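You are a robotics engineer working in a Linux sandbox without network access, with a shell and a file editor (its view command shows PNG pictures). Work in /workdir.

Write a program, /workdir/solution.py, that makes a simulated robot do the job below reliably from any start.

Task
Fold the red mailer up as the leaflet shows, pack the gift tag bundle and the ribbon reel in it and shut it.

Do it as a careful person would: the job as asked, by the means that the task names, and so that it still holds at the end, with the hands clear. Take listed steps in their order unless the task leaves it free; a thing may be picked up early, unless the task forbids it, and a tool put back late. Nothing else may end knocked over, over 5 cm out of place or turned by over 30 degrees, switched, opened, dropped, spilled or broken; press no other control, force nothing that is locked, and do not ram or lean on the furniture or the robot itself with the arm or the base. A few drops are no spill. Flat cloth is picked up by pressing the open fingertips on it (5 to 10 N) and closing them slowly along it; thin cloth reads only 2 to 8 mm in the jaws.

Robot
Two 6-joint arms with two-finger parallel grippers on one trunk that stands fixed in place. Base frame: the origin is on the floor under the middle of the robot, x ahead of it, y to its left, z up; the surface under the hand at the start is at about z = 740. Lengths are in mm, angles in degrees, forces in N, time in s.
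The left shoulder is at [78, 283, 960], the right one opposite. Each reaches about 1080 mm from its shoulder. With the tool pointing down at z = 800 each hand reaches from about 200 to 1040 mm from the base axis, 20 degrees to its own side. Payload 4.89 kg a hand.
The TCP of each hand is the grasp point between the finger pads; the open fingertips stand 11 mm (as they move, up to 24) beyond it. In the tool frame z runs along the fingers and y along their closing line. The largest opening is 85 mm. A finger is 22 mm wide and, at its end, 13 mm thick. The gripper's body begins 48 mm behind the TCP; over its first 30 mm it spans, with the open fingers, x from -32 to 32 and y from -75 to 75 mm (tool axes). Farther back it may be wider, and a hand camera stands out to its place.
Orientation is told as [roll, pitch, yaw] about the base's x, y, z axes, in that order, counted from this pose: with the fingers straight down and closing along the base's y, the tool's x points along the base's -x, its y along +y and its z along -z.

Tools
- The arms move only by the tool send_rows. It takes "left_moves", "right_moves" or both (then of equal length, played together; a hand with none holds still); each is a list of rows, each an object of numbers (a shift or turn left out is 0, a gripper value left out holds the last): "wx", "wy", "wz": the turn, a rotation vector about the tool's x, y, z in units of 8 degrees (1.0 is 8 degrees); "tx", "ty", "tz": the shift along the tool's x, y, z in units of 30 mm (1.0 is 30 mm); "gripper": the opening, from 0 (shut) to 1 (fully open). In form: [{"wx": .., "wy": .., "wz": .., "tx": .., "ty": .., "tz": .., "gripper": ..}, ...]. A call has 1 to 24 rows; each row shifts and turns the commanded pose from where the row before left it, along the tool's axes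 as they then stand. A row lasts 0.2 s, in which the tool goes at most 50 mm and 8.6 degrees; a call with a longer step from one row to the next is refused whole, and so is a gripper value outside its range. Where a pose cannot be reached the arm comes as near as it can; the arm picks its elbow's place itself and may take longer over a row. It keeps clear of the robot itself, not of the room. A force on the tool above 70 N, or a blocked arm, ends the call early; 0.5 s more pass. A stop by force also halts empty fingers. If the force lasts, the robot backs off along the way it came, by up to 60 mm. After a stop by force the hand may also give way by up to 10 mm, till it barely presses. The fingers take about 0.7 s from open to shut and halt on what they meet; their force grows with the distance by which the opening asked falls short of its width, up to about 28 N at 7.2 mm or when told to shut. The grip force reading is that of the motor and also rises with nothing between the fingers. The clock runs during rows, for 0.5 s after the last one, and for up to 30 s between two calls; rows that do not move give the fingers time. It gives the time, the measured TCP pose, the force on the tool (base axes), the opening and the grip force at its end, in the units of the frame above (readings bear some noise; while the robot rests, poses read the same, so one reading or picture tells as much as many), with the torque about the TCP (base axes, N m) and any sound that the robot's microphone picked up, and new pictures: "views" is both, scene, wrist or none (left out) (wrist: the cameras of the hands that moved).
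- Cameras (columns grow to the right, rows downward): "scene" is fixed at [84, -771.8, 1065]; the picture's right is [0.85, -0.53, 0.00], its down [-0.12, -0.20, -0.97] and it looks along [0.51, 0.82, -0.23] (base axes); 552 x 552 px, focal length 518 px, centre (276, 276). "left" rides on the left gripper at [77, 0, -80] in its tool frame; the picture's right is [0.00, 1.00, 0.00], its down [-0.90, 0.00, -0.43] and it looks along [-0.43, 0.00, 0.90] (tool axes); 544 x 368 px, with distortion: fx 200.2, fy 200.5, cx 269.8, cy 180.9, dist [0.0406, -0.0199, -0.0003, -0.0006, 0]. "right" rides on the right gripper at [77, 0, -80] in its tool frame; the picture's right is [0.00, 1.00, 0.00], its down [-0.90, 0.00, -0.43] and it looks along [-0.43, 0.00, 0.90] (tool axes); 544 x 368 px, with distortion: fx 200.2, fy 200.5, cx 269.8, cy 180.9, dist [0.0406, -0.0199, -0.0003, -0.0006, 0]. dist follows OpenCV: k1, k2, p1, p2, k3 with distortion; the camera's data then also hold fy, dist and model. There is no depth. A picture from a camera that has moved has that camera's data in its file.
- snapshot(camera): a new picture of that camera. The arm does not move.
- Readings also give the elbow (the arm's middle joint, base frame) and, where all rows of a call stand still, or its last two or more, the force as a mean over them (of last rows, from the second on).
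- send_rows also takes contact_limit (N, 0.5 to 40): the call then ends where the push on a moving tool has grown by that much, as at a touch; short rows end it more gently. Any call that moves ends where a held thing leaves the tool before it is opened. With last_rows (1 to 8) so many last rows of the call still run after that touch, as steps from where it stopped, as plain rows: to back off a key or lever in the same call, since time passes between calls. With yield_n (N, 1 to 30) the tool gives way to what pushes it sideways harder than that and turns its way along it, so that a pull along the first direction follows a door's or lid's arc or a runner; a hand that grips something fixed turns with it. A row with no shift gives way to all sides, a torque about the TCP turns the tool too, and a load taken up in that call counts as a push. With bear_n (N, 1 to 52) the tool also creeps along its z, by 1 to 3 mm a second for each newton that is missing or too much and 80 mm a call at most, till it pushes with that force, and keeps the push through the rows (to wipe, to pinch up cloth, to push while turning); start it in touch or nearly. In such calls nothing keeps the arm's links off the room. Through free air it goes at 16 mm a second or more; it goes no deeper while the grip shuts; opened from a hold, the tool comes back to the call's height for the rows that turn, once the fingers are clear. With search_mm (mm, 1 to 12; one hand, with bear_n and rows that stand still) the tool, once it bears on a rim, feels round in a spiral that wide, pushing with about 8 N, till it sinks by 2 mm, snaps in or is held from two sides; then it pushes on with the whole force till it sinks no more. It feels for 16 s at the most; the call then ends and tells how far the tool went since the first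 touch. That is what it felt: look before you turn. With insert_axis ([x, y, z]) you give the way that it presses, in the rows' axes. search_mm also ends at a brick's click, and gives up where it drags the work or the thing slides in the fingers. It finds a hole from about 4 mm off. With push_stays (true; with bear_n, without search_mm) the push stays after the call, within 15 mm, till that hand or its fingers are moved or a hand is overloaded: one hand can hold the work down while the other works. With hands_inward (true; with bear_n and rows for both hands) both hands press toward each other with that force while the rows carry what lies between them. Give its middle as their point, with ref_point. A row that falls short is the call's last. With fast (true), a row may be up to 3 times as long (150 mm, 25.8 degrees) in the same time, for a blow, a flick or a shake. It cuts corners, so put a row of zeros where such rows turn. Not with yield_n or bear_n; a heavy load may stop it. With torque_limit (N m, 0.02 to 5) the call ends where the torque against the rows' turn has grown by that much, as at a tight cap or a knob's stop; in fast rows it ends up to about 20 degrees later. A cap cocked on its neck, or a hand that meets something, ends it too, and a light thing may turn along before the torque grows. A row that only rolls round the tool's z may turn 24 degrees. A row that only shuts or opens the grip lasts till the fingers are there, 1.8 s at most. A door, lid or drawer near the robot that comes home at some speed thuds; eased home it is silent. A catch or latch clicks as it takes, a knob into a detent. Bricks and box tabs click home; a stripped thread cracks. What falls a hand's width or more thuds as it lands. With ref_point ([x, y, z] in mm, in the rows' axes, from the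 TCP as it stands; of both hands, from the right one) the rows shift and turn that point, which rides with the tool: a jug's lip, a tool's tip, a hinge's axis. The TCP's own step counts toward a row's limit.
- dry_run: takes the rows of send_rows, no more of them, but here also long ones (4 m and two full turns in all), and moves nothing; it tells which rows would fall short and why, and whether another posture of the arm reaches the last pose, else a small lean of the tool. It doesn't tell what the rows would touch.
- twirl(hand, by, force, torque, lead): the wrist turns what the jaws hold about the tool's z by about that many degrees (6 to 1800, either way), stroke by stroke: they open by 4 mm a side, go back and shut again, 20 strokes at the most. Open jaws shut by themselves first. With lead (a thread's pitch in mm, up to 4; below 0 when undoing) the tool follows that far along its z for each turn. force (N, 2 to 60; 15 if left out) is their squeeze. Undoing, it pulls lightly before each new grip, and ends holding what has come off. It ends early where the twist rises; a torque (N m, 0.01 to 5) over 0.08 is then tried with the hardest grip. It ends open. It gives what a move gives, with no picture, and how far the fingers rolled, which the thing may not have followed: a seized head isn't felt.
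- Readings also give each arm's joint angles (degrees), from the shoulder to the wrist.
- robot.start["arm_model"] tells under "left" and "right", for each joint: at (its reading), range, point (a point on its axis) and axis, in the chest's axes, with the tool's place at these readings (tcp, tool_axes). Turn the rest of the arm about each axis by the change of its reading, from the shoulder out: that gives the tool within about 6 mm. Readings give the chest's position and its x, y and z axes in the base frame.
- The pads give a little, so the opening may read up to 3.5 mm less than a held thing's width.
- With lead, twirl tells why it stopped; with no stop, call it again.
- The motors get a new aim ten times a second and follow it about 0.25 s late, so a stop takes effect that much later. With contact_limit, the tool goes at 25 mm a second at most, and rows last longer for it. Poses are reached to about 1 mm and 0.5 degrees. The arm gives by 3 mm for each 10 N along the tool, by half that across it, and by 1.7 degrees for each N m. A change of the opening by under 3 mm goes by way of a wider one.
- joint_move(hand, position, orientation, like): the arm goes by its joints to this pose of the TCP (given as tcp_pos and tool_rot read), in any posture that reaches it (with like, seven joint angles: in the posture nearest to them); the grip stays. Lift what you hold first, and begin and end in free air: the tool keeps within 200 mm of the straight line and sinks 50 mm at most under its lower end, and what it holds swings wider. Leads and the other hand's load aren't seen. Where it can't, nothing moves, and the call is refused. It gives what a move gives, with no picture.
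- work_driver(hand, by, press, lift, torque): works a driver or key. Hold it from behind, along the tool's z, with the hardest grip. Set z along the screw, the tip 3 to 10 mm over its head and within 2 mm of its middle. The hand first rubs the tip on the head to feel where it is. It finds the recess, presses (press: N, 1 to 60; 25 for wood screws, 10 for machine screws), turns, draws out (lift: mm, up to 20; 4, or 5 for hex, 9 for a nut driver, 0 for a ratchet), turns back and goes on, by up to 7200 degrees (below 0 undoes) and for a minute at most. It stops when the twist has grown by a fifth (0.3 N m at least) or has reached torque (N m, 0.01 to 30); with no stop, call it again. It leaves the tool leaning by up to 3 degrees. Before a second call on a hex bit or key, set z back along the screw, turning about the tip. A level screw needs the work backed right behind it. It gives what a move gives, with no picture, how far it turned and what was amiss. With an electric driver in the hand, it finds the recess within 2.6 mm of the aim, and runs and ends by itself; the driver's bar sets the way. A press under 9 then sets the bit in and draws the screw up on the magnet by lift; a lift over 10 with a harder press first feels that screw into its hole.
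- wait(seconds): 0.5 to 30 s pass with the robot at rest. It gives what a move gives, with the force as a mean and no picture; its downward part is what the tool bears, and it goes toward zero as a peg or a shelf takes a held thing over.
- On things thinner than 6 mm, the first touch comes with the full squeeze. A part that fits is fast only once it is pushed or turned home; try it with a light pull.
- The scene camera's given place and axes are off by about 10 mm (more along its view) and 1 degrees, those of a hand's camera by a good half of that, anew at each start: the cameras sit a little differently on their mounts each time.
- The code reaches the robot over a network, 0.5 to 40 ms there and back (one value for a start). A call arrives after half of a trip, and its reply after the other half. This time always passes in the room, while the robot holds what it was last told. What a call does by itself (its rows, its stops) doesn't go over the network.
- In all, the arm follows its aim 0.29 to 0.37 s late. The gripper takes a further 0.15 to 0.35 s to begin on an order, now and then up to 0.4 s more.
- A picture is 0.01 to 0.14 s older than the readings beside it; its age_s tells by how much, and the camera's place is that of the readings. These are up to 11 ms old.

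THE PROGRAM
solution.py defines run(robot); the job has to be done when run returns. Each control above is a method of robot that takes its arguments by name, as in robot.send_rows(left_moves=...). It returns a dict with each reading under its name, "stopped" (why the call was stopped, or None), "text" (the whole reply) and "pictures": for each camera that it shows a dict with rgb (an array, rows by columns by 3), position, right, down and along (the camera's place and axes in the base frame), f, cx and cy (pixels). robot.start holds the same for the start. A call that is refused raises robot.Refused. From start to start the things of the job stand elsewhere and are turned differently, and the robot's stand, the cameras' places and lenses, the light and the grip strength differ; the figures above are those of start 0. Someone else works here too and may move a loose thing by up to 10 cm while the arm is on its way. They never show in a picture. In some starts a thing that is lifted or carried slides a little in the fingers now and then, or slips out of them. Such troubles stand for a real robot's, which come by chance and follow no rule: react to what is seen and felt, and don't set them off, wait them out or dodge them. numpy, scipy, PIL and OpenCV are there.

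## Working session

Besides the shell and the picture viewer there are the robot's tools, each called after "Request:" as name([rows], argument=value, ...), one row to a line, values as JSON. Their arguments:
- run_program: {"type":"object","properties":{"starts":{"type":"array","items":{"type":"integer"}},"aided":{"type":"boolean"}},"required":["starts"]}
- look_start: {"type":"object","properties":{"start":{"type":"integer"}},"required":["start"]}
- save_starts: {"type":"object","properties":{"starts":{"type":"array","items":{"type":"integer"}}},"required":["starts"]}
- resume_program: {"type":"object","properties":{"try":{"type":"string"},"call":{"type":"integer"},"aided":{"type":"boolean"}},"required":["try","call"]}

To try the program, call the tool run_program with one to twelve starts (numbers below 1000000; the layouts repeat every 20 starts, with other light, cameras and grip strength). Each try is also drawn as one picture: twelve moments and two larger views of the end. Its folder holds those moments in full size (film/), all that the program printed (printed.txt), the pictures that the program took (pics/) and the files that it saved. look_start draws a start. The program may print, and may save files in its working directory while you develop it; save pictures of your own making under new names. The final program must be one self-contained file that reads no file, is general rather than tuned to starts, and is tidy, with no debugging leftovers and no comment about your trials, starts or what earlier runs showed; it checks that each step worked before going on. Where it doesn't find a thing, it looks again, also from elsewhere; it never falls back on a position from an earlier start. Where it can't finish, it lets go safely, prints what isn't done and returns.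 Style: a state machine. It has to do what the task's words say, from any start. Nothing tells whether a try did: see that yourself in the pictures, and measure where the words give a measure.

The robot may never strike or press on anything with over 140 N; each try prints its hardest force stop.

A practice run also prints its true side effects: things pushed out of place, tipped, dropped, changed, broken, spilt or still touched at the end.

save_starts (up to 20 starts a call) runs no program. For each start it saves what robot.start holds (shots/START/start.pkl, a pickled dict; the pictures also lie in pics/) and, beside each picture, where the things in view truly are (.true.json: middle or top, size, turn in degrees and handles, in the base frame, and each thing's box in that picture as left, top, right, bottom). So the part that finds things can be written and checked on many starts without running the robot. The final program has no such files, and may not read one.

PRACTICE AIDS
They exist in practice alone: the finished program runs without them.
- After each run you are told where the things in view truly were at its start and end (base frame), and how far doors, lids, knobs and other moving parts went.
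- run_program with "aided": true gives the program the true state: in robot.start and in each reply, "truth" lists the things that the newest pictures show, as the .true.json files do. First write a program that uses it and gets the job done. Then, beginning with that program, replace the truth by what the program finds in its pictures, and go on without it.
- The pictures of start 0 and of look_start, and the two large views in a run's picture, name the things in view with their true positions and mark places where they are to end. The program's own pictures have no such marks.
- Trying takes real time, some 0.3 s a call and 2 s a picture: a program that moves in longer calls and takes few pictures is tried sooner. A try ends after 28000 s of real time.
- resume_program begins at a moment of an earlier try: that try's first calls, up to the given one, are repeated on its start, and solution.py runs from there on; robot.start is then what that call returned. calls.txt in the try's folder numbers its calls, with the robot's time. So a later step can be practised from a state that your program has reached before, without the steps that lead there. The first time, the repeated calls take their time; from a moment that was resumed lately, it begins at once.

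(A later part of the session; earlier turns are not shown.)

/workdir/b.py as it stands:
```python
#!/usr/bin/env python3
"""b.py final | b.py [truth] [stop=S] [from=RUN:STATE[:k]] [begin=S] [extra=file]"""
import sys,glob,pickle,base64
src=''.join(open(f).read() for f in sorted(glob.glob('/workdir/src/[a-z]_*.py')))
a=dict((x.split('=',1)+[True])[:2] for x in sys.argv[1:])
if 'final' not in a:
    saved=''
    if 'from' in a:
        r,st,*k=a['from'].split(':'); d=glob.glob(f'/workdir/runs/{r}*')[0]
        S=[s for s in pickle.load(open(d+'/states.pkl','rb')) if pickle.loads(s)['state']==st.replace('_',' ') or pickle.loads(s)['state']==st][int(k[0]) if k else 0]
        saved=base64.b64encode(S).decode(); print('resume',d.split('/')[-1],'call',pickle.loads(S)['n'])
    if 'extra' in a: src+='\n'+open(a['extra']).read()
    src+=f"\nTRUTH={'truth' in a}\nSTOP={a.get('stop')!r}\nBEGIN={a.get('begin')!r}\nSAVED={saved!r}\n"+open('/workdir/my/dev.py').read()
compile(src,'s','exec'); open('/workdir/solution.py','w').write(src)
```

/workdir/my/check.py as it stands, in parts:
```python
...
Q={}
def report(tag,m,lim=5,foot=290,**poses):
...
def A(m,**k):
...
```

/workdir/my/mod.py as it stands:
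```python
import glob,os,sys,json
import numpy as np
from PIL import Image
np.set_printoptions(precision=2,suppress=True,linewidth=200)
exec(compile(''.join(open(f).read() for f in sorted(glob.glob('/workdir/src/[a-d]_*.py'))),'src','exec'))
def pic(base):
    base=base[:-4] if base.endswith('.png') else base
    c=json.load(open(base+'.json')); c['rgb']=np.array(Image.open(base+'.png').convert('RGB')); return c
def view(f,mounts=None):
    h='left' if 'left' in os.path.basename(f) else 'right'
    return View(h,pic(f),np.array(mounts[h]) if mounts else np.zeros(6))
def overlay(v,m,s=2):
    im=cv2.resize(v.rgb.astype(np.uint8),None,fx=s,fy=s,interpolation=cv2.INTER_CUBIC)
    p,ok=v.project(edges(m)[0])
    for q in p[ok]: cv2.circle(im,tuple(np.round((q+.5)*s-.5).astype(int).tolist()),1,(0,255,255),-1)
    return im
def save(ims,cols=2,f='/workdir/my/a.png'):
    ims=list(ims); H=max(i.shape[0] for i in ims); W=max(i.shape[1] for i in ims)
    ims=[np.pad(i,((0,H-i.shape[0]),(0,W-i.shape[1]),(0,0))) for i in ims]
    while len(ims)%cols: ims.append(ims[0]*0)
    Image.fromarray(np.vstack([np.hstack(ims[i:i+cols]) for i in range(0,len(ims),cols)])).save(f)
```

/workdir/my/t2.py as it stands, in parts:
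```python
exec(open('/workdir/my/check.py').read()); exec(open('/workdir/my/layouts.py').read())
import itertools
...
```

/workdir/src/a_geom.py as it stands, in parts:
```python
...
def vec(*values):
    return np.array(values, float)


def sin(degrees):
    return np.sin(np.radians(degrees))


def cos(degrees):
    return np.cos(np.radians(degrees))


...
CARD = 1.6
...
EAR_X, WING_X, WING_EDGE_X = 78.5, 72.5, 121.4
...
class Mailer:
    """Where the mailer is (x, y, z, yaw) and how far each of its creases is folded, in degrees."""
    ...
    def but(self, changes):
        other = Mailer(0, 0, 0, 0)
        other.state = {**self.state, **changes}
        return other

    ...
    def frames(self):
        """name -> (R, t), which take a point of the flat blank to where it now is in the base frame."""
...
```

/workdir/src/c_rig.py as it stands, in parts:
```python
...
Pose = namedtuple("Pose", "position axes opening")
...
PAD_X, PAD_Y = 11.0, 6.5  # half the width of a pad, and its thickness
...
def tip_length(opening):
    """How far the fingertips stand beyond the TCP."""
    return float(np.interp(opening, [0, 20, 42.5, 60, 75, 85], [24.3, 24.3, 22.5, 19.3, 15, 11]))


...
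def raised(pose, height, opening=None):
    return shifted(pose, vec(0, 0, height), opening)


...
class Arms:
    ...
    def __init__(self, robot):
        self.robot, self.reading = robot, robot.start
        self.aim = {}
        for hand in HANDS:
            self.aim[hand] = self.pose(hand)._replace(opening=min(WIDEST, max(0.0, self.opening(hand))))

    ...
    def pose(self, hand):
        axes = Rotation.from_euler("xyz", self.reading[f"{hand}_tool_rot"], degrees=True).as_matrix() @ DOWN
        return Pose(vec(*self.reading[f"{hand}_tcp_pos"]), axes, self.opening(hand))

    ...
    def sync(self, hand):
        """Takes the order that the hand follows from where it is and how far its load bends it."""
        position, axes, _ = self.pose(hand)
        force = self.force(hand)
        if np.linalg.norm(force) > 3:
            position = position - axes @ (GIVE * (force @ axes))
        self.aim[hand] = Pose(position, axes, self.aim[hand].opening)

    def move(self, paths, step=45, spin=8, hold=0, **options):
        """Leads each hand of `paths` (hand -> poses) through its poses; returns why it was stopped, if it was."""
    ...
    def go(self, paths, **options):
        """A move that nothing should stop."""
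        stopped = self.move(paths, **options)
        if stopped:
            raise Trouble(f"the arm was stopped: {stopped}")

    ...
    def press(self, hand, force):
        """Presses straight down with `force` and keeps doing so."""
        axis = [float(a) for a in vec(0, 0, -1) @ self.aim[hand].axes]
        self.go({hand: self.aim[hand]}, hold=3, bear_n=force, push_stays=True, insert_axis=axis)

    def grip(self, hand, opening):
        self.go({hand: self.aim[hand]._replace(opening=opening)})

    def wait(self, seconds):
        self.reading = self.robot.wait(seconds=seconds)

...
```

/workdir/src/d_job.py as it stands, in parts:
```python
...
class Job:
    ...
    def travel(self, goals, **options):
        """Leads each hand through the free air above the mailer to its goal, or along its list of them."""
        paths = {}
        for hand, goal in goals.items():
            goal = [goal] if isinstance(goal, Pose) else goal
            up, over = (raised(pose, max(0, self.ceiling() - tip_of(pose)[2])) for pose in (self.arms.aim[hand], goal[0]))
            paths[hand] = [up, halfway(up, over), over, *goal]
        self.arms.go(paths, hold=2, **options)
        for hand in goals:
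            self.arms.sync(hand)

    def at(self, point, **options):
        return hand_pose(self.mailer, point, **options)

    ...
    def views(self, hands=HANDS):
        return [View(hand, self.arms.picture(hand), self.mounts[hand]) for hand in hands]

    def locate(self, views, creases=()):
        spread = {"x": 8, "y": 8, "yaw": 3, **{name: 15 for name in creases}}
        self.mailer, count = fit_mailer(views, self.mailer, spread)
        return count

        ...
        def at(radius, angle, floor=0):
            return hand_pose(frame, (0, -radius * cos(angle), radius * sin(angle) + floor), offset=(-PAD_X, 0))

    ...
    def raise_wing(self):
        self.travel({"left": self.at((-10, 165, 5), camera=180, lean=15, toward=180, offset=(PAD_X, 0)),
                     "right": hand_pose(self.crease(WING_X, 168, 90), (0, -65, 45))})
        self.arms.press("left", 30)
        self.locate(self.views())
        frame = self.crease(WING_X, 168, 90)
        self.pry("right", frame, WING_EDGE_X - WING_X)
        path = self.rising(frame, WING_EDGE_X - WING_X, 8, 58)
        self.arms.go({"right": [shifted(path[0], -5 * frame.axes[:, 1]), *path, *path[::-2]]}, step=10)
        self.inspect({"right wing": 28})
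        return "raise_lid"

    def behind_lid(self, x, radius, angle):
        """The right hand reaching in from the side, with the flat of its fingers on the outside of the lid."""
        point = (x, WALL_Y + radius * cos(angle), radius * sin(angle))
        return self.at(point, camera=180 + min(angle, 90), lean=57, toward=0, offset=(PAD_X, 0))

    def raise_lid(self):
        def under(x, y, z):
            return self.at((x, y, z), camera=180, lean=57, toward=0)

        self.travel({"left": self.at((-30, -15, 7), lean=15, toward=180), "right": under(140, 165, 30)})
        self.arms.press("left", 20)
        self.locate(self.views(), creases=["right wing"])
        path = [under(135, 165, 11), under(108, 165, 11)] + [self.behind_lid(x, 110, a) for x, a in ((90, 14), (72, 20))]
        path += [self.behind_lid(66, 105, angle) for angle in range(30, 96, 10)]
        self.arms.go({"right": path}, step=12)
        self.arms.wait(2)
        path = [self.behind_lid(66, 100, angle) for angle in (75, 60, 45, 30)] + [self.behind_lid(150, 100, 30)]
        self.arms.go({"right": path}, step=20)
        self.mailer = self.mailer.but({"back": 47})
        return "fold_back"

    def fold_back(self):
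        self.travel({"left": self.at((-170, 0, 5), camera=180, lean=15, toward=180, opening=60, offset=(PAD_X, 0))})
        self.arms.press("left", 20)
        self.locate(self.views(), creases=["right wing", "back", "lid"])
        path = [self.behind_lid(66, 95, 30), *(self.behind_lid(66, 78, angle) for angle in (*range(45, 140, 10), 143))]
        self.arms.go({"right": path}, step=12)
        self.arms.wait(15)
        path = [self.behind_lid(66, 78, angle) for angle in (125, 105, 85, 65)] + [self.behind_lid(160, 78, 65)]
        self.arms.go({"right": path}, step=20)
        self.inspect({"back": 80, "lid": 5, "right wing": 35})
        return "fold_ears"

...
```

Request:
resume_program(try="013_start17", call=21, aided=true)

```text
start 17: the program crashed; ended at 171 s after 53 calls; force stops 0; side effects: none; picture: runs/016_start17/film.png
truly, at the start (base frame, mm): red mailer middle [630.0, -1.0, 741.0], turned -81.0 degrees; gift tag bundle middle [768.0, 221.0, 748.0], turned 45.0 degrees; red mailer inside top [634.0, 0.0, 742.0], turned -81.0 degrees; ribbon reel middle [583.0, -248.0, 749.0], turned 157.0 degrees; red mailer left inner wall middle [604.0, 167.0, 741.0], turned to -0.0 degrees (shut 90.0, open 0.0); red mailer right inner wall middle [655.0, -170.0, 741.0], turned to -0.0 degrees (shut 90.0, open 0.0); red mailer left wall top middle [608.0, 138.0, 741.0], turned to -0.0 degrees (shut 90.0, open 0.0); red mailer right wall top middle [651.0, -140.0, 741.0], turned to -0.0 degrees (shut 90.0, open 0.0); red mailer left outer wall middle [613.0, 107.0, 741.0], turned to -0.0 degrees (shut 90.0, open 0.0); red mailer right outer wall middle [646.0, -109.0, 741.0], turned to -0.0 degrees (shut 90.0, open 0.0);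 red mailer left back ear middle [691.0, 110.0, 741.0], turned to 0.0 degrees (shut 90.0, open 0.0); red mailer left front ear middle [537.0, 87.0, 741.0], turned to -0.0 degrees (shut 90.0, open 0.0); red mailer right back ear middle [722.0, -89.0, 741.0], turned to 0.0 degrees (shut 90.0, open 0.0); red mailer right front ear middle [568.0, -112.0, 741.0], turned to -0.0 degrees (shut 90.0, open 0.0); red mailer left lid wing middle [773.0, 115.0, 741.0], turned to 0.0 degrees (shut 90.0, open 0.0); red mailer right lid wing middle [801.0, -70.0, 741.0], turned to 0.0 degrees (shut 90.0, open 0.0)
truly, at the end (base frame, mm): red mailer middle [517.0, 1.0, 741.0], turned -89.0 degrees; gift tag bundle middle [506.0, 330.0, 748.0], turned 0.0 degrees; red mailer inside top [521.0, 1.0, 742.0], turned -89.0 degrees; ribbon reel middle [507.0, -310.0, 749.0], turned 157.0 degrees; red mailer left inner wall middle [515.0, 171.0, 741.0], turned to 0.5 degrees (shut 90.0, open 0.0); red mailer left wall top middle [515.0, 141.0, 741.0], turned to -0.4 degrees (shut 90.0, open 0.0); red mailer left outer wall middle [515.0, 110.0, 741.0], turned to -0.1 degrees (shut 90.0, open 0.0); red mailer left front ear middle [463.0, 101.0, 768.0], turned to -0.3 degrees (shut 90.0, open 0.0); red mailer left back ear middle [593.0, 102.0, 741.0], turned to 0.2 degrees (shut 90.0, open 0.0); red mailer right back ear middle [596.0, -99.0, 741.0], turned to 0.2 degrees (shut 90.0, open 0.0); red mailer right inner wall middle [519.0, -170.0, 741.0], turned to -0.0 degrees (shut 90.0, open 0.0); red mailer right wall top middle [519.0, -139.0, 741.0], turned to -0.0 degrees (shut 90.0, open 0.0); red mailer right lid wing middle [677.0, -84.0, 756.0], turned to 46.8 degrees (shut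 90.0, open 0.0); red mailer right outer wall middle [518.0, -109.0, 741.0], turned to 0.0 degrees (shut 90.0, open 0.0); red mailer front wall middle [464.0, 0.0, 769.0], turned to 85.9 degrees (shut 90.0, open 0.0); red mailer left lid wing middle [675.0, 96.0, 741.0], turned to 0.4 degrees (shut 90.0, open 0.0)
truly, parts that move: red mailer left inner wall turns from 90 (shut) to 0 (open) degrees: -0 at the start, -0 to 0.5 on the way, 0.5 at the end; red mailer right inner wall turns from 90 (shut) to 0 (open) degrees: -0 at the start, -0 to -0 on the way, -0 at the end; red mailer left wall top turns from 90 (shut) to 0 (open) degrees: -0 at the start, -0.4 to -0 on the way, -0.4 at the end; red mailer right wall top turns from 90 (shut) to 0 (open) degrees: -0 at the start, -0 to -0 on the way, -0 at the end; red mailer left outer wall turns from 90 (shut) to 0 (open) degrees: -0 at the start, -0.1 to 0.1 on the way, -0.1 at the end; red mailer right outer wall turns from 90 (shut) to 0 (open) degrees: -0 at the start, -0 to 0.1 on the way, 0 at the end; red mailer left back ear turns from 90 (shut) to 0 (open) degrees: 0 at the start, 0 to 0.2 on the way, 0.2 at the end; red mailer left front ear turns from 90 (shut) to 0 (open) degrees: -0 at the start, -14.3 to -0 on the way, -0.3 at the end
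pry<raise_wing R(137,167,14.5)o0 F(1.2,-0.4,-0.6) RW=12
#54 113s raise_wing R(130,167,2.6)o0 RW=26
#55 117s travel<inspect L(-125,10,121.0)o85 R(125,11,129.0)o85
   locate #57 518 0.3s err(-0.9,-0.1,-0.0) 
== raise_lid at call 57
#58 123s travel<raise_lid L(-29,-15,7.4)o0 R(139,164,30.0)o0
#59 124s travel<raise_lid L(-29,-15,7.6)o0 R(139,164,30.0)o0
#60 125s press<raise_lid L(-29,-15,1.5)o0 F(-1.5,-3.7,14.0)
   locate #62 372 0.2s err(-0.9,-0.5,0.0) 
#63 130s raise_lid R(67,62,105.8)o0 RW=47
#64 133s wait<raise_lid L(-29,-15,1.5)o0 F(-2.0,-4.3,19.6) R(67,61,105.8)o0
#65 136s raise_lid R(157,143,42.4)o0
== fold_back at call 65
#66 142s travel<fold_back L(-159,1,4.2)o61 F(0.1,-0.2,7.3)
#67 144s press<fold_back L(-159,1,4.0)o62 F(-1.1,-1.3,17.5)
   locate #69 285 0.3s err(-1.4,-0.2,0.2) 
#70 150s fold_back R(69,34,73.7)o0
#71 152s fold_back R(68,-2,47.4)o0 F(1.1,0.8,-0.2)
#72 167s wait<fold_back L(-159,3,4.0)o62 F(-0.1,-0.9,19.8) R(68,-2,47.3)o0
#73 170s fold_back R(167,90,67.9)o0
#74 172s travel<inspect L(-158,2,35.2)o60 R(166,90,96.7)o0 STOP:stopped in row 3 (left hand): the held thing left the tool; the commanded pose is now the measured one
TRUE RW=47 front=86
Traceback (most recent call last):
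  File "solution.py", line 813, in run
    state = job.step(state)
  File "solution.py", line 481, in step
    return getattr(self, state)()
           ~~~~~~~~~~~~~~~~~~~~^^
  File "solution.py", line 676, in fold_back
    self.inspect({"back": 80, "lid": 5, "right wing": 35})
    ~~~~~~~~~~~~^^^^^^^^^^^^^^^^^^^^^^^^^^^^^^^^^^^^^^^^^^
  File "solution.py", line 519, in inspect
    self.travel({hand: hand_pose(frame, (125 * s, 10, height), heading(hand, -50), 10, heading(hand, -50), WIDEST)
    ~~~~~~~~~~~^^^^^^^^^^^^^^^^^^^^^^^^^^^^^^^^^^^^^^^^^^^^^^^^^^^^^^^^^^^^^^^^^^^^^^^^^^^^^^^^^^^^^^^^^^^^^^^^^^^
  File "solution.py", line 494, in travel
    self.arms.go(paths, hold=2, **options)
    ~~~~~~~~~~~~^^^^^^^^^^^^^^^^^^^^^^^^^^
  File "solution.py", line 421, in go
    raise Trouble(f"the arm was stopped: {stopped}")
<run_path>.Trouble: the arm was stopped: stopped in row 3 (left hand): the held thing left the tool; the commanded pose is now the measured one
```

```bash
cd /workdir; ./L 016 | sed -n 1,32p; ls runs/016_start17/film runs/016_start17/pics | tr '\n' ' '
```

```text
== fold_front at call 21
#22 40s travel<fold_front L(-29,35,10.4)o0 R(19,-125,42.5)o0
#23 42s press<fold_front L(-29,35,6.7)o0 F(-2.6,-5.1,19.6)
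   locate #25 296 0.2s err(-1.1,-0.5,-0.6) 
#26 43s pry<fold_front R(20,-125,4.7)o0
#27 45s feel<pry R(19,-125,-0.4)o0 F(-0.2,-0.4,2.1) STOP
#28 46s pry<fold_front R(20,-119,0.1)o0 F(0.9,-3.4,0.6)
#29 48s pry<fold_front R(19,-124,0.7)o0
#30 51s pry<fold_front R(20,-125,16.1)o0 front=11 M[632, -1, 741, -81, 0]
#31 55s fold_front R(20,-32,23.1)o0 F(-0.1,-7.6,3.8) LFE=-9 RFE=-9 front=144
#32 68s wait<fold_front L(-29,35,6.3)o0 F(-1.2,-0.2,29.4) R(19,-32,22.9)o0 F(0.1,-4.8,2.8) LFE=-14 RFE=-14 M[634, -1, 741, -80, 0]
#33 70s fold_front R(19,-91,43.7)o0 LFE=-0 RFE=-0 front=86
#34 74s travel<inspect L(-123,28,122.2)o85 R(123,-14,128.7)o85
   locate #36 614 0.4s err(-1.0,0.2,-0.4) 
== place at call 36
#37 77s travel<place L(-344,-59,179.8)o85
#38 82s travel<place R(-0,-53,24.2)o40
#39 83s grip<place R(0,-52,22.7)o2 M[632, -1, 741, -80, 0]
#40 86s place R(1,-52,22.4)o2 F(-0.2,0.7,1.9) M[516, 1, 741, -90, 0]
#41 88s grip<place R(0,-53,23.1)o40
#42 93s travel<inspect L(-128,9,129.5)o85 R(126,10,129.0)o85
   locate #44 517 0.4s err(-1.1,0.0,-0.0) 
== raise_wing at call 44
#45 97s travel<raise_wing L(1,167,9.5)o0 R(137,168,44.3)o0
#46 98s press<raise_wing L(1,167,3.6)o0 F(-2.0,-4.7,16.8)
   locate #48 248 0.2s err(-1.5,1.0,-0.1) 
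#49 100s pry<raise_wing R(138,168,5.0)o0
#50 102s feel<pry R(139,169,-0.4)o0 STOP
#51 104s pry<raise_wing R(132,168,-0.4)o0 F(3.5,0.9,1.3)
#52 105s pry<raise_wing R(137,168,0.4)o0
#53 108s pry<raise_wing R(137,167,14.5)o0 F(1.2,-0.4,-0.6) RW=12
#54 113s raise_wing R(130,167,2.6)o0 RW=26
runs/016_start17/film: 00_34s.png 01_46s.png 02_55s.png 03_74s.png 04_82s.png 05_93s.png 06_98s.png 07_113s.png 08_123s.png 09_142s.png 10_151s.png 11_171s.png  runs/016_start17/pics: 032_left.json 032_left.png 033_right.json 033_right.png 047_left.json 047_left.png 048_right.json 048_right.png 058_left.json 058_left.png 059_right.json 059_right.png 063_left.json 063_left.png 064_right.json 064_right.png 074_left.json 074_left.png 075_right.json 075_right.png 080_left.json 080_left.png 081_right.json 081_right.png 089_left.json 089_left.png 090_right.json 090_right.png 
```

View /workdir/runs/016_start17/film.png

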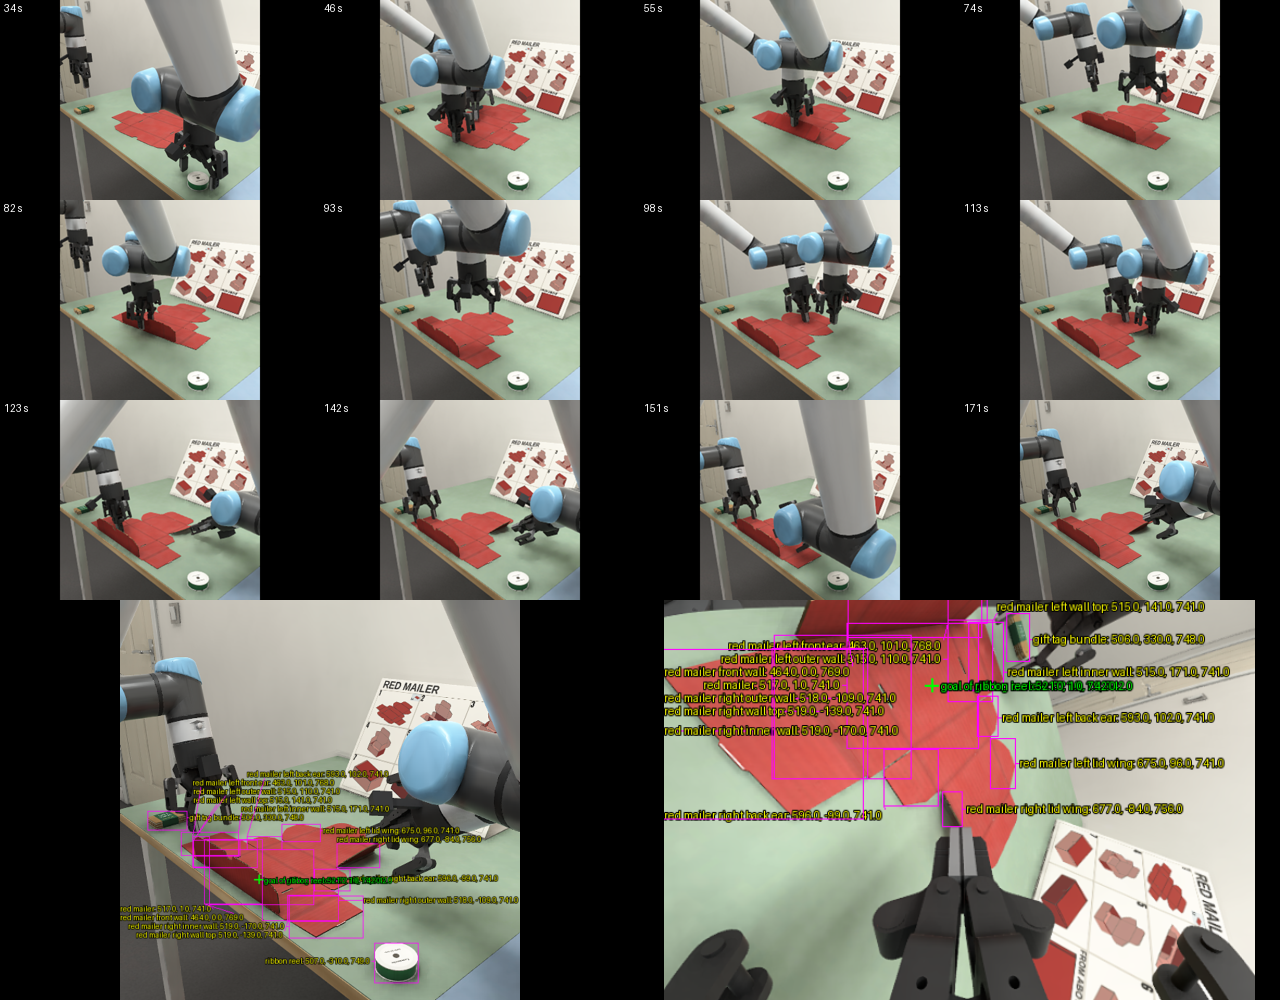

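```bash
cd /workdir; python3 - <<'EOF'
s=open('src/c_rig.py').read()
s=s.replace('''        self.aim = {}
''','''        self.aim, self.pressing = {}, set()
''')
s=s.replace('''        self.go({hand: self.aim[hand]}, hold=3, bear_n=force, push_stays=True, insert_axis=axis)
''','''        self.pressing.add(hand)
        self.go({hand: self.aim[hand]}, hold=5, bear_n=force, push_stays=True, insert_axis=axis)

    def ease_off(self, hand):
        """Ends the push of `press`."""
        if hand in self.pressing:
            self.pressing.remove(hand)
            goal = raised(self.pose(hand), 12, self.aim[hand].opening)
            self.sync(hand)
            if self.move({hand: goal}, step=8, hold=2):
                self.go({hand: goal}, hold=2)
            self.sync(hand)
''')
open('src/c_rig.py','w').write(s)
s=open('src/d_job.py').read()
s=s.replace('''            goal = [goal] if isinstance(goal, Pose) else goal
''','''            self.arms.ease_off(hand)
            goal = [goal] if isinstance(goal, Pose) else goal
''')
s=s.replace('''self.at((-30, -15, 7), lean=15, toward=180)''','''self.at((-20, -15, 5), opening=60)''')
s=s.replace('''[under(135, 165, 11), under(108, 165, 11)] + [self.behind_lid(x, 110, a) for x, a in ((90, 14), (72, 20))]
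        path += [self.behind_lid(66, 105, angle) for angle in range(30, 96, 10)]''','''[under(135, 165, 10.5), under(68, 165, 10.5)]
        path += [self.behind_lid(63, 110, angle) for angle in range(15, 96, 10)]''')
s=s.replace('''        self.arms.wait(2)
''','''        self.arms.wait(2)
        self.views()
''')
open('src/d_job.py','w').write(s)
EOF
./b.py truth from=016:raise_lid
```

```text
resume 016_start17 call 57
```

Request:
resume_program(try="016_start17", call=57, aided=true)

```text
start 17: the program ran to its end; ended at 181 s after 26 calls; force stops 0; side effects: none; picture: runs/017_start17/film.png
truly, at the start (base frame, mm): red mailer middle [630.0, -1.0, 741.0], turned -81.0 degrees; gift tag bundle middle [768.0, 221.0, 748.0], turned 45.0 degrees; red mailer inside top [634.0, 0.0, 742.0], turned -81.0 degrees; ribbon reel middle [583.0, -248.0, 749.0], turned 157.0 degrees; red mailer left inner wall middle [604.0, 167.0, 741.0], turned to -0.0 degrees (shut 90.0, open 0.0); red mailer right inner wall middle [655.0, -170.0, 741.0], turned to -0.0 degrees (shut 90.0, open 0.0); red mailer left wall top middle [608.0, 138.0, 741.0], turned to -0.0 degrees (shut 90.0, open 0.0); red mailer right wall top middle [651.0, -140.0, 741.0], turned to -0.0 degrees (shut 90.0, open 0.0); red mailer left outer wall middle [613.0, 107.0, 741.0], turned to -0.0 degrees (shut 90.0, open 0.0); red mailer right outer wall middle [646.0, -109.0, 741.0], turned to -0.0 degrees (shut 90.0, open 0.0); red mailer left back ear middle [691.0, 110.0, 741.0], turned to 0.0 degrees (shut 90.0, open 0.0); red mailer left front ear middle [537.0, 87.0, 741.0], turned to -0.0 degrees (shut 90.0, open 0.0); red mailer right back ear middle [722.0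, -89.0, 741.0], turned to 0.0 degrees (shut 90.0, open 0.0); red mailer right front ear middle [568.0, -112.0, 741.0], turned to -0.0 degrees (shut 90.0, open 0.0); red mailer left lid wing middle [773.0, 115.0, 741.0], turned to 0.0 degrees (shut 90.0, open 0.0); red mailer right lid wing middle [801.0, -70.0, 741.0], turned to 0.0 degrees (shut 90.0, open 0.0)
truly, at the end (base frame, mm): red mailer middle [517.0, 0.0, 741.0], turned -90.0 degrees; gift tag bundle middle [506.0, 330.0, 748.0], turned 0.0 degrees; red mailer inside top [521.0, 0.0, 742.0], turned -90.0 degrees; ribbon reel middle [507.0, -310.0, 749.0], turned 157.0 degrees; red mailer right front ear middle [465.0, -100.0, 768.0], turned to -0.3 degrees (shut 90.0, open 0.0); red mailer left front ear middle [464.0, 101.0, 768.0], turned to -0.3 degrees (shut 90.0, open 0.0); red mailer right wall top middle [518.0, -140.0, 741.0], turned to -0.0 degrees (shut 90.0, open 0.0); red mailer right outer wall middle [518.0, -109.0, 741.0], turned to 0.1 degrees (shut 90.0, open 0.0); red mailer left outer wall middle [517.0, 110.0, 741.0], turned to -0.2 degrees (shut 90.0, open 0.0); red mailer left wall top middle [517.0, 141.0, 741.0], turned to -0.3 degrees (shut 90.0, open 0.0); red mailer right inner wall middle [518.0, -170.0, 741.0], turned to -0.0 degrees (shut 90.0, open 0.0); red mailer left inner wall middle [516.0, 171.0, 741.0], turned to 0.5 degrees (shut 90.0, open 0.0); red mailer front wall middle [464.0, 0.0, 769.0], turned to 85.9 degrees (shut 90.0, open 0.0); red mailer right back ear middle [595.0, -100.0, 741.0], turned to 0.2 degrees (shut 90.0, open 0.0); red mailer left back ear middle [595.0, 101.0, 741.0], turned to 0.2 degrees (shut 90.0, open 0.0); red mailer right lid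 wing middle [677.0, -86.0, 756.0], turned to 44.7 degrees (shut 90.0, open 0.0)
truly, parts that move: red mailer left inner wall turns from 90 (shut) to 0 (open) degrees: -0 at the start, -0 to 0.5 on the way, 0.5 at the end; red mailer right inner wall turns from 90 (shut) to 0 (open) degrees: -0 at the start, -0 to -0 on the way, -0 at the end; red mailer left wall top turns from 90 (shut) to 0 (open) degrees: -0 at the start, -0.3 to -0 on the way, -0.3 at the end; red mailer right wall top turns from 90 (shut) to 0 (open) degrees: -0 at the start, -0 to -0 on the way, -0 at the end; red mailer left outer wall turns from 90 (shut) to 0 (open) degrees: -0 at the start, -0.2 to 0.1 on the way, -0.2 at the end; red mailer right outer wall turns from 90 (shut) to 0 (open) degrees: -0 at the start, -0 to 0.1 on the way, 0.1 at the end; red mailer left back ear turns from 90 (shut) to 0 (open) degrees: 0 at the start, 0 to 0.2 on the way, 0.2 at the end; red mailer left front ear turns from 90 (shut) to 0 (open) degrees: -0 at the start, -14.3 to -0 on the way, -0.3 at the end
== raise_lid at call 57
#58 122s travel<raise_lid L(-19,-15,5.6)o60 R(139,164,30.2)o0
#59 123s travel<raise_lid L(-19,-14,5.7)o60 R(139,164,30.2)o0
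#60 125s press<raise_lid L(-19,-15,1.2)o62 F(-0.8,-3.6,15.7)
   locate #62 282 0.3s err(-1.6,-0.4,0.1) 
#63 131s raise_lid R(65,71,109.1)o0 RW=56
#64 132s raise_lid R(64,51,108.9)o0
#65 134s wait<raise_lid L(-18,-15,1.1)o62 F(-1.6,-3.6,19.9) R(64,51,108.9)o0
#68 138s raise_lid R(155,142,41.7)o0 F(0.8,1.1,-0.4) RW=45
== fold_back at call 68
#69 139s ease_off<travel L(-20,-16,4.4)o60 STOP:stopped in row 4 (left hand): the held thing left the tool; the commanded pose is now the measured one
#70 140s ease_off<travel L(-18,-15,12.3)o60
#71 145s travel<fold_back L(-161,-2,8.5)o60
#72 147s press<fold_back L(-161,-1,3.5)o62 F(-0.4,-1.6,16.1)
   locate #74 206 0.4s err(-0.9,-0.3,-0.1) 
#75 153s fold_back R(66,28,70.6)o0
#76 155s fold_back R(66,-2,46.8)o0
#77 170s wait<fold_back L(-161,-2,3.5)o62 F(-0.4,-1.5,19.2) R(66,-2,46.8)o0
#78 174s fold_back R(161,92,66.3)o0
#79 175s ease_off<travel L(-162,-2,8.4)o60 STOP:stopped in row 4 (left hand): the held thing left the tool; the commanded pose is now the measured one
#80 176s ease_off<travel L(-161,-1,14.7)o60
#81 181s travel<inspect L(-125,9,244.4)o85 R(123,8,242.5)o85
   locate #83 359 0.5s err(-1.3,-0.5,0.2) back:40/-0 lid:63/0 RW:35/45
== fold_ears at call 83
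TRUE RW=45 front=86
```

```bash
cd /workdir; cat > my/x.py <<'EOF'
def x(self):
    def under(x, y, z):
        return self.at((x, y, z), camera=180, lean=57, toward=0)
    self.travel({"left": self.at((-20, -15, 5), opening=60), "right": under(140, 165, 30)})
    self.arms.press("left", 20)
    self.arms.go({"right": under(135,165,10.5)}, hold=2)
    for X in (110,100,90,80,68):
        self.arms.go({"right": under(X,165,10.5)}, step=8, hold=3, views="both")
    self.arms.go({"right": self.behind_lid(63,110,15)}, step=8, hold=3, views="both")
    self.arms.go({"right": self.behind_lid(63,110,25)}, step=8, hold=3, views="both")
Job.x=x
EOF
./b.py truth from=016:raise_lid begin=x extra=my/x.py
```

```text
resume 016_start17 call 57
```

Request:
resume_program(try="016_start17", call=57, aided=true)

```text
start 17: the program ran to its end; ended at 138 s after 11 calls; force stops 0; side effects: gift mailer is still touched; gift mailer right dust is still touched; picture: runs/018_start17/film.png
truly, at the start (base frame, mm): red mailer middle [630.0, -1.0, 741.0], turned -81.0 degrees; gift tag bundle middle [768.0, 221.0, 748.0], turned 45.0 degrees; red mailer inside top [634.0, 0.0, 742.0], turned -81.0 degrees; ribbon reel middle [583.0, -248.0, 749.0], turned 157.0 degrees; red mailer left inner wall middle [604.0, 167.0, 741.0], turned to -0.0 degrees (shut 90.0, open 0.0); red mailer right inner wall middle [655.0, -170.0, 741.0], turned to -0.0 degrees (shut 90.0, open 0.0); red mailer left wall top middle [608.0, 138.0, 741.0], turned to -0.0 degrees (shut 90.0, open 0.0); red mailer right wall top middle [651.0, -140.0, 741.0], turned to -0.0 degrees (shut 90.0, open 0.0); red mailer left outer wall middle [613.0, 107.0, 741.0], turned to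 -0.0 degrees (shut 90.0, open 0.0); red mailer right outer wall middle [646.0, -109.0, 741.0], turned to -0.0 degrees (shut 90.0, open 0.0); red mailer left back ear middle [691.0, 110.0, 741.0], turned to 0.0 degrees (shut 90.0, open 0.0); red mailer left front ear middle [537.0, 87.0, 741.0], turned to -0.0 degrees (shut 90.0, open 0.0); red mailer right back ear middle [722.0, -89.0, 741.0], turned to 0.0 degrees (shut 90.0, open 0.0); red mailer right front ear middle [568.0, -112.0, 741.0], turned to -0.0 degrees (shut 90.0, open 0.0); red mailer left lid wing middle [773.0, 115.0, 741.0], turned to 0.0 degrees (shut 90.0, open 0.0); red mailer right lid wing middle [801.0, -70.0, 741.0], turned to 0.0 degrees (shut 90.0, open 0.0)
truly, at the end (base frame, mm): red mailer middle [517.0, 1.0, 741.0], turned -90.0 degrees; gift tag bundle middle [506.0, 330.0, 748.0], turned 0.0 degrees; red mailer inside top [521.0, 1.0, 742.0], turned -90.0 degrees; ribbon reel middle [507.0, -310.0, 749.0], turned 157.0 degrees; red mailer right lid wing middle [676.0, -68.0, 762.0], turned to 100.4 degrees (shut 90.0, open 0.0); red mailer front wall middle [464.0, 0.0, 769.0], turned to 85.9 degrees (shut 90.0, open 0.0); red mailer left front ear middle [463.0, 101.0, 768.0], turned to -0.3 degrees (shut 90.0, open 0.0); red mailer right back ear middle [595.0, -100.0, 741.0], turned to 0.2 degrees (shut 90.0, open 0.0); red mailer left outer wall middle [516.0, 110.0, 741.0], turned to 0.0 degrees (shut 90.0, open 0.0); red mailer back wall middle [596.0, 1.0, 741.0], turned to -0.0 degrees (shut 90.0, open 0.0); red mailer lid middle [675.0, 1.0, 742.0], turned to 0.6 degrees (shut 90.0, open 0.0); red mailer left wall top middle [516.0, 141.0, 741.0], turned to -0.0 degrees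 (shut 90.0, open 0.0); red mailer left back ear middle [594.0, 101.0, 741.0], turned to 0.2 degrees (shut 90.0, open 0.0); red mailer right front ear middle [464.0, -100.0, 768.0], turned to -0.3 degrees (shut 90.0, open 0.0); red mailer right outer wall middle [517.0, -109.0, 741.0], turned to 0.1 degrees (shut 90.0, open 0.0); red mailer tuck flap middle [750.0, 1.0, 742.0], turned to 0.3 degrees (shut 90.0, open 0.0)
truly, parts that move: red mailer left inner wall turns from 90 (shut) to 0 (open) degrees: -0 at the start, -0 to -0 on the way, -0 at the end; red mailer right inner wall turns from 90 (shut) to 0 (open) degrees: -0 at the start, -0 to -0 on the way, -0 at the end; red mailer left wall top turns from 90 (shut) to 0 (open) degrees: -0 at the start, -0 to -0 on the way, -0 at the end; red mailer right wall top turns from 90 (shut) to 0 (open) degrees: -0 at the start, -0 to -0 on the way, 0 at the end; red mailer left outer wall turns from 90 (shut) to 0 (open) degrees: -0 at the start, -0 to -0 on the way, 0 at the end; red mailer right outer wall turns from 90 (shut) to 0 (open) degrees: -0 at the start, -0 to 0.1 on the way, 0.1 at the end; red mailer left back ear turns from 90 (shut) to 0 (open) degrees: 0 at the start, 0 to 0.2 on the way, 0.2 at the end; red mailer left front ear turns from 90 (shut) to 0 (open) degrees: -0 at the start, -0.3 to -0 on the way, -0.3 at the end
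== x at call 57
#58 122s travel<x L(-19,-15,5.9)o60 R(139,164,29.7)o0
#59 123s travel<x L(-19,-15,5.9)o60 R(139,164,29.7)o0
#60 125s press<x L(-18,-15,1.3)o62 F(-0.6,-3.4,15.9)
#61 126s x R(136,164,11.4)o0
#62 128s x R(111,165,10.9)o0 RW=32
#63 130s x R(101,164,11.4)o0 RW=39
#64 132s x R(91,163,10.9)o0 F(1.5,0.4,-0.6) RW=50 back=2
#65 133s x R(82,164,10.6)o0 F(2.1,0.3,0.2) RW=78
#66 135s x R(70,163,12.0)o0 F(1.4,0.4,0.0) RW=115
#67 137s x R(71,157,21.6)o0 RW=106 back=0
#68 138s x R(70,154,39.9)o0 RW=100
TRUE RW=100 front=86
```

```bash
cd /workdir; cat my/mont.py; ls runs/018_start17/pics/*.png; python3 my/mont.py my/a.png 3 0.8 $(ls runs/018_start17/pics/*right.png | head -7 | tail -6)
```

```text
import sys
from PIL import Image, ImageDraw
# usage: mont.py out cols scale files...
out=sys.argv[1]; cols=int(sys.argv[2]); sc=float(sys.argv[3]); fs=sys.argv[4:]
ims=[Image.open(f).convert('RGB') for f in fs]
ims=[i.resize((int(i.width*sc),int(i.height*sc)),Image.LANCZOS) for i in ims]
w=max(i.width for i in ims); h=max(i.height for i in ims)
W=Image.new('RGB',(w*cols,h*((len(ims)+cols-1)//cols)))
for k,i in enumerate(ims):
    ImageDraw.Draw(i).text((3,3),fs[k].split('/')[-1][:-4],fill=(255,255,0))
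    W.paste(i,(w*(k%cols),h*(k//cols)))
W.save(out)
runs/018_start17/pics/077_right.png
runs/018_start17/pics/083_right.png
runs/018_start17/pics/083_scene.png
runs/018_start17/pics/084_right.png
runs/018_start17/pics/084_scene.png
runs/018_start17/pics/085_right.png
runs/018_start17/pics/085_scene.png
runs/018_start17/pics/086_right.png
runs/018_start17/pics/086_scene.png
runs/018_start17/pics/087_right.png
runs/018_start17/pics/087_scene.png
runs/018_start17/pics/088_right.png
runs/018_start17/pics/088_scene.png
runs/018_start17/pics/089_right.png
runs/018_start17/pics/089_scene.png
```

View /workdir/my/a.png

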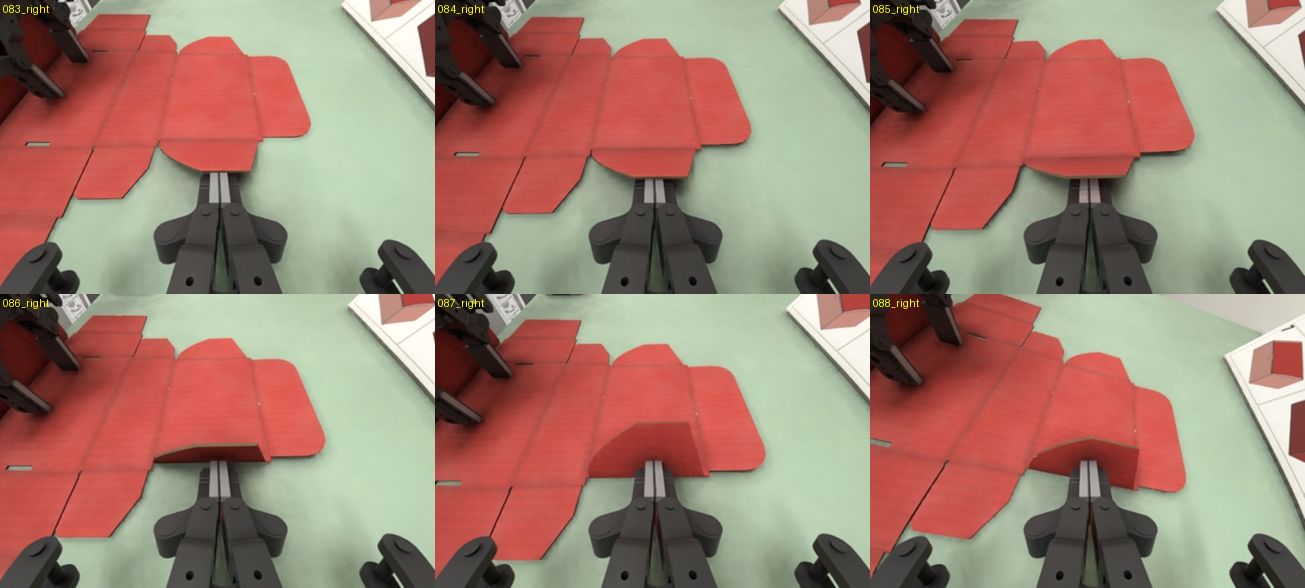

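```bash
cd /workdir; python3 - <<'EOF'
s=open('src/d_job.py').read()
s=s.replace('''[under(135, 165, 10.5), under(68, 165, 10.5)]
        path += [self.behind_lid(63, 110, angle) for angle in range(15, 96, 10)]''','''[under(135, 165, 10.5), under(99, 165, 10.5)]
        path += [self.behind_lid(94, 114, angle) for angle in range(15, 106, 10)]''')
s=s.replace('''[self.behind_lid(66, 100, angle) for angle in (75, 60, 45, 30)] + [self.behind_lid(150, 100, 30)]''','''[self.behind_lid(94, 114, angle) for angle in (90, 75, 60, 45, 30)] + [self.behind_lid(150, 100, 30)]''')
open('src/d_job.py','w').write(s)
EOF
./b.py truth from=016:raise_lid
```

```text
resume 016_start17 call 57
```

Request:
resume_program(try="016_start17", call=57, aided=true)

```text
start 17: the program ran to its end; ended at 181 s after 26 calls; force stops 0; side effects: none; picture: runs/019_start17/film.png
truly, at the start (base frame, mm): red mailer middle [630.0, -1.0, 741.0], turned -81.0 degrees; gift tag bundle middle [768.0, 221.0, 748.0], turned 45.0 degrees; red mailer inside top [634.0, 0.0, 742.0], turned -81.0 degrees; ribbon reel middle [583.0, -248.0, 749.0], turned 157.0 degrees; red mailer left inner wall middle [604.0, 167.0, 741.0], turned to -0.0 degrees (shut 90.0, open 0.0); red mailer right inner wall middle [655.0, -170.0, 741.0], turned to -0.0 degrees (shut 90.0, open 0.0); red mailer left wall top middle [608.0, 138.0, 741.0], turned to -0.0 degrees (shut 90.0, open 0.0); red mailer right wall top middle [651.0, -140.0, 741.0], turned to -0.0 degrees (shut 90.0, open 0.0); red mailer left outer wall middle [613.0, 107.0, 741.0], turned to -0.0 degrees (shut 90.0, open 0.0); red mailer right outer wall middle [646.0, -109.0, 741.0], turned to -0.0 degrees (shut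 90.0, open 0.0); red mailer left back ear middle [691.0, 110.0, 741.0], turned to 0.0 degrees (shut 90.0, open 0.0); red mailer left front ear middle [537.0, 87.0, 741.0], turned to -0.0 degrees (shut 90.0, open 0.0); red mailer right back ear middle [722.0, -89.0, 741.0], turned to 0.0 degrees (shut 90.0, open 0.0); red mailer right front ear middle [568.0, -112.0, 741.0], turned to -0.0 degrees (shut 90.0, open 0.0); red mailer left lid wing middle [773.0, 115.0, 741.0], turned to 0.0 degrees (shut 90.0, open 0.0); red mailer right lid wing middle [801.0, -70.0, 741.0], turned to 0.0 degrees (shut 90.0, open 0.0)
truly, at the end (base frame, mm): red mailer middle [517.0, 0.0, 741.0], turned -90.0 degrees; gift tag bundle middle [506.0, 330.0, 748.0], turned 0.0 degrees; red mailer inside top [521.0, 0.0, 742.0], turned -90.0 degrees; ribbon reel middle [507.0, -310.0, 749.0], turned 157.0 degrees; red mailer right front ear middle [464.0, -101.0, 768.0], turned to -0.3 degrees (shut 90.0, open 0.0); red mailer left front ear middle [464.0, 101.0, 768.0], turned to -0.3 degrees (shut 90.0, open 0.0); red mailer right wall top middle [517.0, -140.0, 741.0], turned to -0.0 degrees (shut 90.0, open 0.0); red mailer right outer wall middle [517.0, -109.0, 741.0], turned to 0.1 degrees (shut 90.0, open 0.0); red mailer left wall top middle [517.0, 140.0, 741.0], turned to -0.4 degrees (shut 90.0, open 0.0); red mailer left outer wall middle [517.0, 110.0, 741.0], turned to -0.0 degrees (shut 90.0, open 0.0); red mailer right inner wall middle [517.0, -170.0, 741.0], turned to -0.0 degrees (shut 90.0, open 0.0); red mailer left inner wall middle [516.0, 171.0, 741.0], turned to 0.4 degrees (shut 90.0, open 0.0); red mailer right back ear middle [595.0, -100.0, 741.0], turned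 to 0.2 degrees (shut 90.0, open 0.0); red mailer left back ear middle [594.0, 101.0, 741.0], turned to 0.1 degrees (shut 90.0, open 0.0); red mailer front wall middle [464.0, 0.0, 769.0], turned to 85.9 degrees (shut 90.0, open 0.0); red mailer right lid wing middle [676.0, -90.0, 751.0], turned to 28.7 degrees (shut 90.0, open 0.0)
truly, parts that move: red mailer left inner wall turns from 90 (shut) to 0 (open) degrees: -0 at the start, -0 to 0.4 on the way, 0.4 at the end; red mailer right inner wall turns from 90 (shut) to 0 (open) degrees: -0 at the start, -0 to -0 on the way, -0 at the end; red mailer left wall top turns from 90 (shut) to 0 (open) degrees: -0 at the start, -0.4 to -0 on the way, -0.4 at the end; red mailer right wall top turns from 90 (shut) to 0 (open) degrees: -0 at the start, -0 to -0 on the way, -0 at the end; red mailer left outer wall turns from 90 (shut) to 0 (open) degrees: -0 at the start, -0.1 to -0 on the way, -0 at the end; red mailer right outer wall turns from 90 (shut) to 0 (open) degrees: -0 at the start, -0 to 0.1 on the way, 0.1 at the end; red mailer left back ear turns from 90 (shut) to 0 (open) degrees: 0 at the start, 0 to 0.2 on the way, 0.1 at the end; red mailer left front ear turns from 90 (shut) to 0 (open) degrees: -0 at the start, -0.3 to -0 on the way, -0.3 at the end
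== raise_lid at call 57
#58 122s travel<raise_lid L(-20,-15,6.0)o60 R(139,164,30.5)o0
#59 123s travel<raise_lid L(-20,-15,6.0)o60 R(139,164,30.5)o0
#60 125s press<raise_lid L(-19,-15,1.1)o62 F(-1.7,-3.3,15.9)
   locate #62 275 0.4s err(-1.5,-0.3,0.1) 
#63 131s raise_lid R(96,42,111.7)o0
#64 132s raise_lid R(96,32,109.6)o0
#65 134s wait<raise_lid L(-19,-15,1.2)o62 F(-1.8,-3.6,20.4) R(96,32,109.7)o0
#68 138s raise_lid R(155,143,41.2)o0 RW=29
== fold_back at call 68
#69 139s ease_off<travel L(-20,-15,1.8)o60 STOP:stopped in row 3 (left hand): the held thing left the tool; the commanded pose is now the measured one
#70 140s ease_off<travel L(-19,-16,12.0)o60
#71 145s travel<fold_back L(-161,-1,8.5)o60
#72 147s press<fold_back L(-161,0,3.9)o62 F(-0.1,-2.7,16.1)
   locate #74 208 0.5s err(-0.8,-0.3,-0.0) 
#75 153s fold_back R(67,29,69.5)o0
#76 154s fold_back R(67,-0,45.5)o0
#77 170s wait<fold_back L(-161,-0,3.9)o62 F(-0.2,-3.4,19.6) R(67,-0,45.5)o0
#78 173s fold_back R(162,93,65.9)o0
#79 175s ease_off<travel L(-161,-1,8.3)o60 STOP:stopped in row 4 (left hand): the held thing left the tool; the commanded pose is now the measured one
#80 176s ease_off<travel L(-160,1,15.2)o60
#81 181s travel<inspect L(-124,11,243.3)o85 R(123,10,241.9)o85
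   locate #83 360 0.5s err(-1.4,-0.7,0.1) back:40/-0 lid:65/0 RW:35/29
== fold_ears at call 83
TRUE RW=29 front=86
```

```bash
cd /workdir; python3 - <<'EOF'
s=open('src/d_job.py').read()
a=s.index('    def raise_lid'); b=s.index('        self.locate(self.views(), creases=["right wing", "back", "lid"])')
s=s[:a]+'''    def raise_lid(self):
        def by_wing(angle, radius=29, opening=0):
            R, t = self.mailer.but({"back": angle, "lid": 0, "right wing": 48}).frames()["right wing"]
            axes = R @ np.array([(0, -1, 0), (0, 0, 1), (-1, 0, 0)], float).T
            return Pose(R @ vec(WING_X + radius + tip_length(0), 168, CARD / 2) + t, axes, opening)

        self.travel({"left": self.at((-170, 0, 5), camera=180, lean=15, toward=180, opening=60, offset=(PAD_X, 0)),
                     "right": by_wing(0, 75, 42)})
        self.arms.press("left", 20)
        self.locate(self.views(), creases=["right wing"])
        self.arms.go({"right": by_wing(0, opening=42)}, step=15, hold=2)
        self.arms.grip("right", 0)
        self.arms.go({"right": [by_wing(angle) for angle in range(0, 86, 5)]}, hold=2)
        self.views()
        self.arms.go({"right": [by_wing(angle) for angle in range(80, 44, -5)]})
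        self.arms.grip("right", 30)
        self.arms.go({"right": [by_wing(45, 75, 30), self.behind_lid(150, 95, 28)]})
        self.mailer = self.mailer.but({"back": 45})
        return "fold_back"

    def fold_back(self):
'''+s[b:]
s=s.replace('WING_EDGE_X - WING_X, 8, 58)','WING_EDGE_X - WING_X, 8, 64)')
open('src/d_job.py','w').write(s)
EOF
./b.py truth from=016:raise_lid; python3 - <<'EOF'
exec(open('/workdir/my/check.py').read())
m=Mailer(515,0,740,-90).but({'front':85}); hp=hand_pose
def by_wing(angle, radius=29, opening=0):
    R, t = m.but({"back": angle, "lid": 0, "right wing": 48}).frames()["right wing"]
    axes = R @ np.array([(0, -1, 0), (0, 0, 1), (-1, 0, 0)], float).T
    return Pose(R @ vec(WING_X + radius + tip_length(0), 168, CARD / 2) + t, axes, opening)
H=hp(m,(-170,0,2),camera=180,lean=15,toward=180,opening=60,offset=(11,0))
for r in(75,50,29): report('in',A(m,R_wing=26),left=H,right=by_wing(0,r,42))
for a in(0,30,60,85): report(f'{a}',A(m,R_wing=48,back=a),left=H,right=by_wing(a)); print(Q['right'])
report('out',A(m,R_wing=30,back=45),right=by_wing(45,75,30))
for x in (150,110,66): report('beh',A(m,R_wing=30,back=45),right=hp(m,(x,50.9+95*cos(28),95*sin(28)),camera=208,lean=57,toward=0,offset=(11,0)))
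EOF
```

```text
resume 016_start17 call 57
in: [L pad:L_inner=1 pad:table=2] [R ]
in: [L pad:L_inner=1 pad:table=2] [R ]
in: [L pad:L_inner=1 pad:table=2] [R pad:R_wing=2]
0: [L pad:L_inner=1 pad:table=2] [R pad:R_wing=-1]
[  1.46  43.05  99.85 144.23  48.02   1.97]
30: [L pad:L_inner=1 pad:table=2] [R pad:R_wing=-1]
[  1.83  37.67 118.72 187.8   48.94   2.1 ]
60: [L pad:L_inner=1 pad:table=2] [R pad:R_wing=-1 armlow=67]
[  2.42  45.97 130.17 237.19  50.11   1.58]
85: [L pad:L_inner=1 pad:table=2] [R pad:R_wing=-1 IK e0 q[3, 62, 130, 277, 51, 0] armlow=-23]
[  3.03  61.78 129.66 276.68  51.02   0.34]
out: [R ]
beh: [R ]
beh: [R ]
beh: [R ]
```

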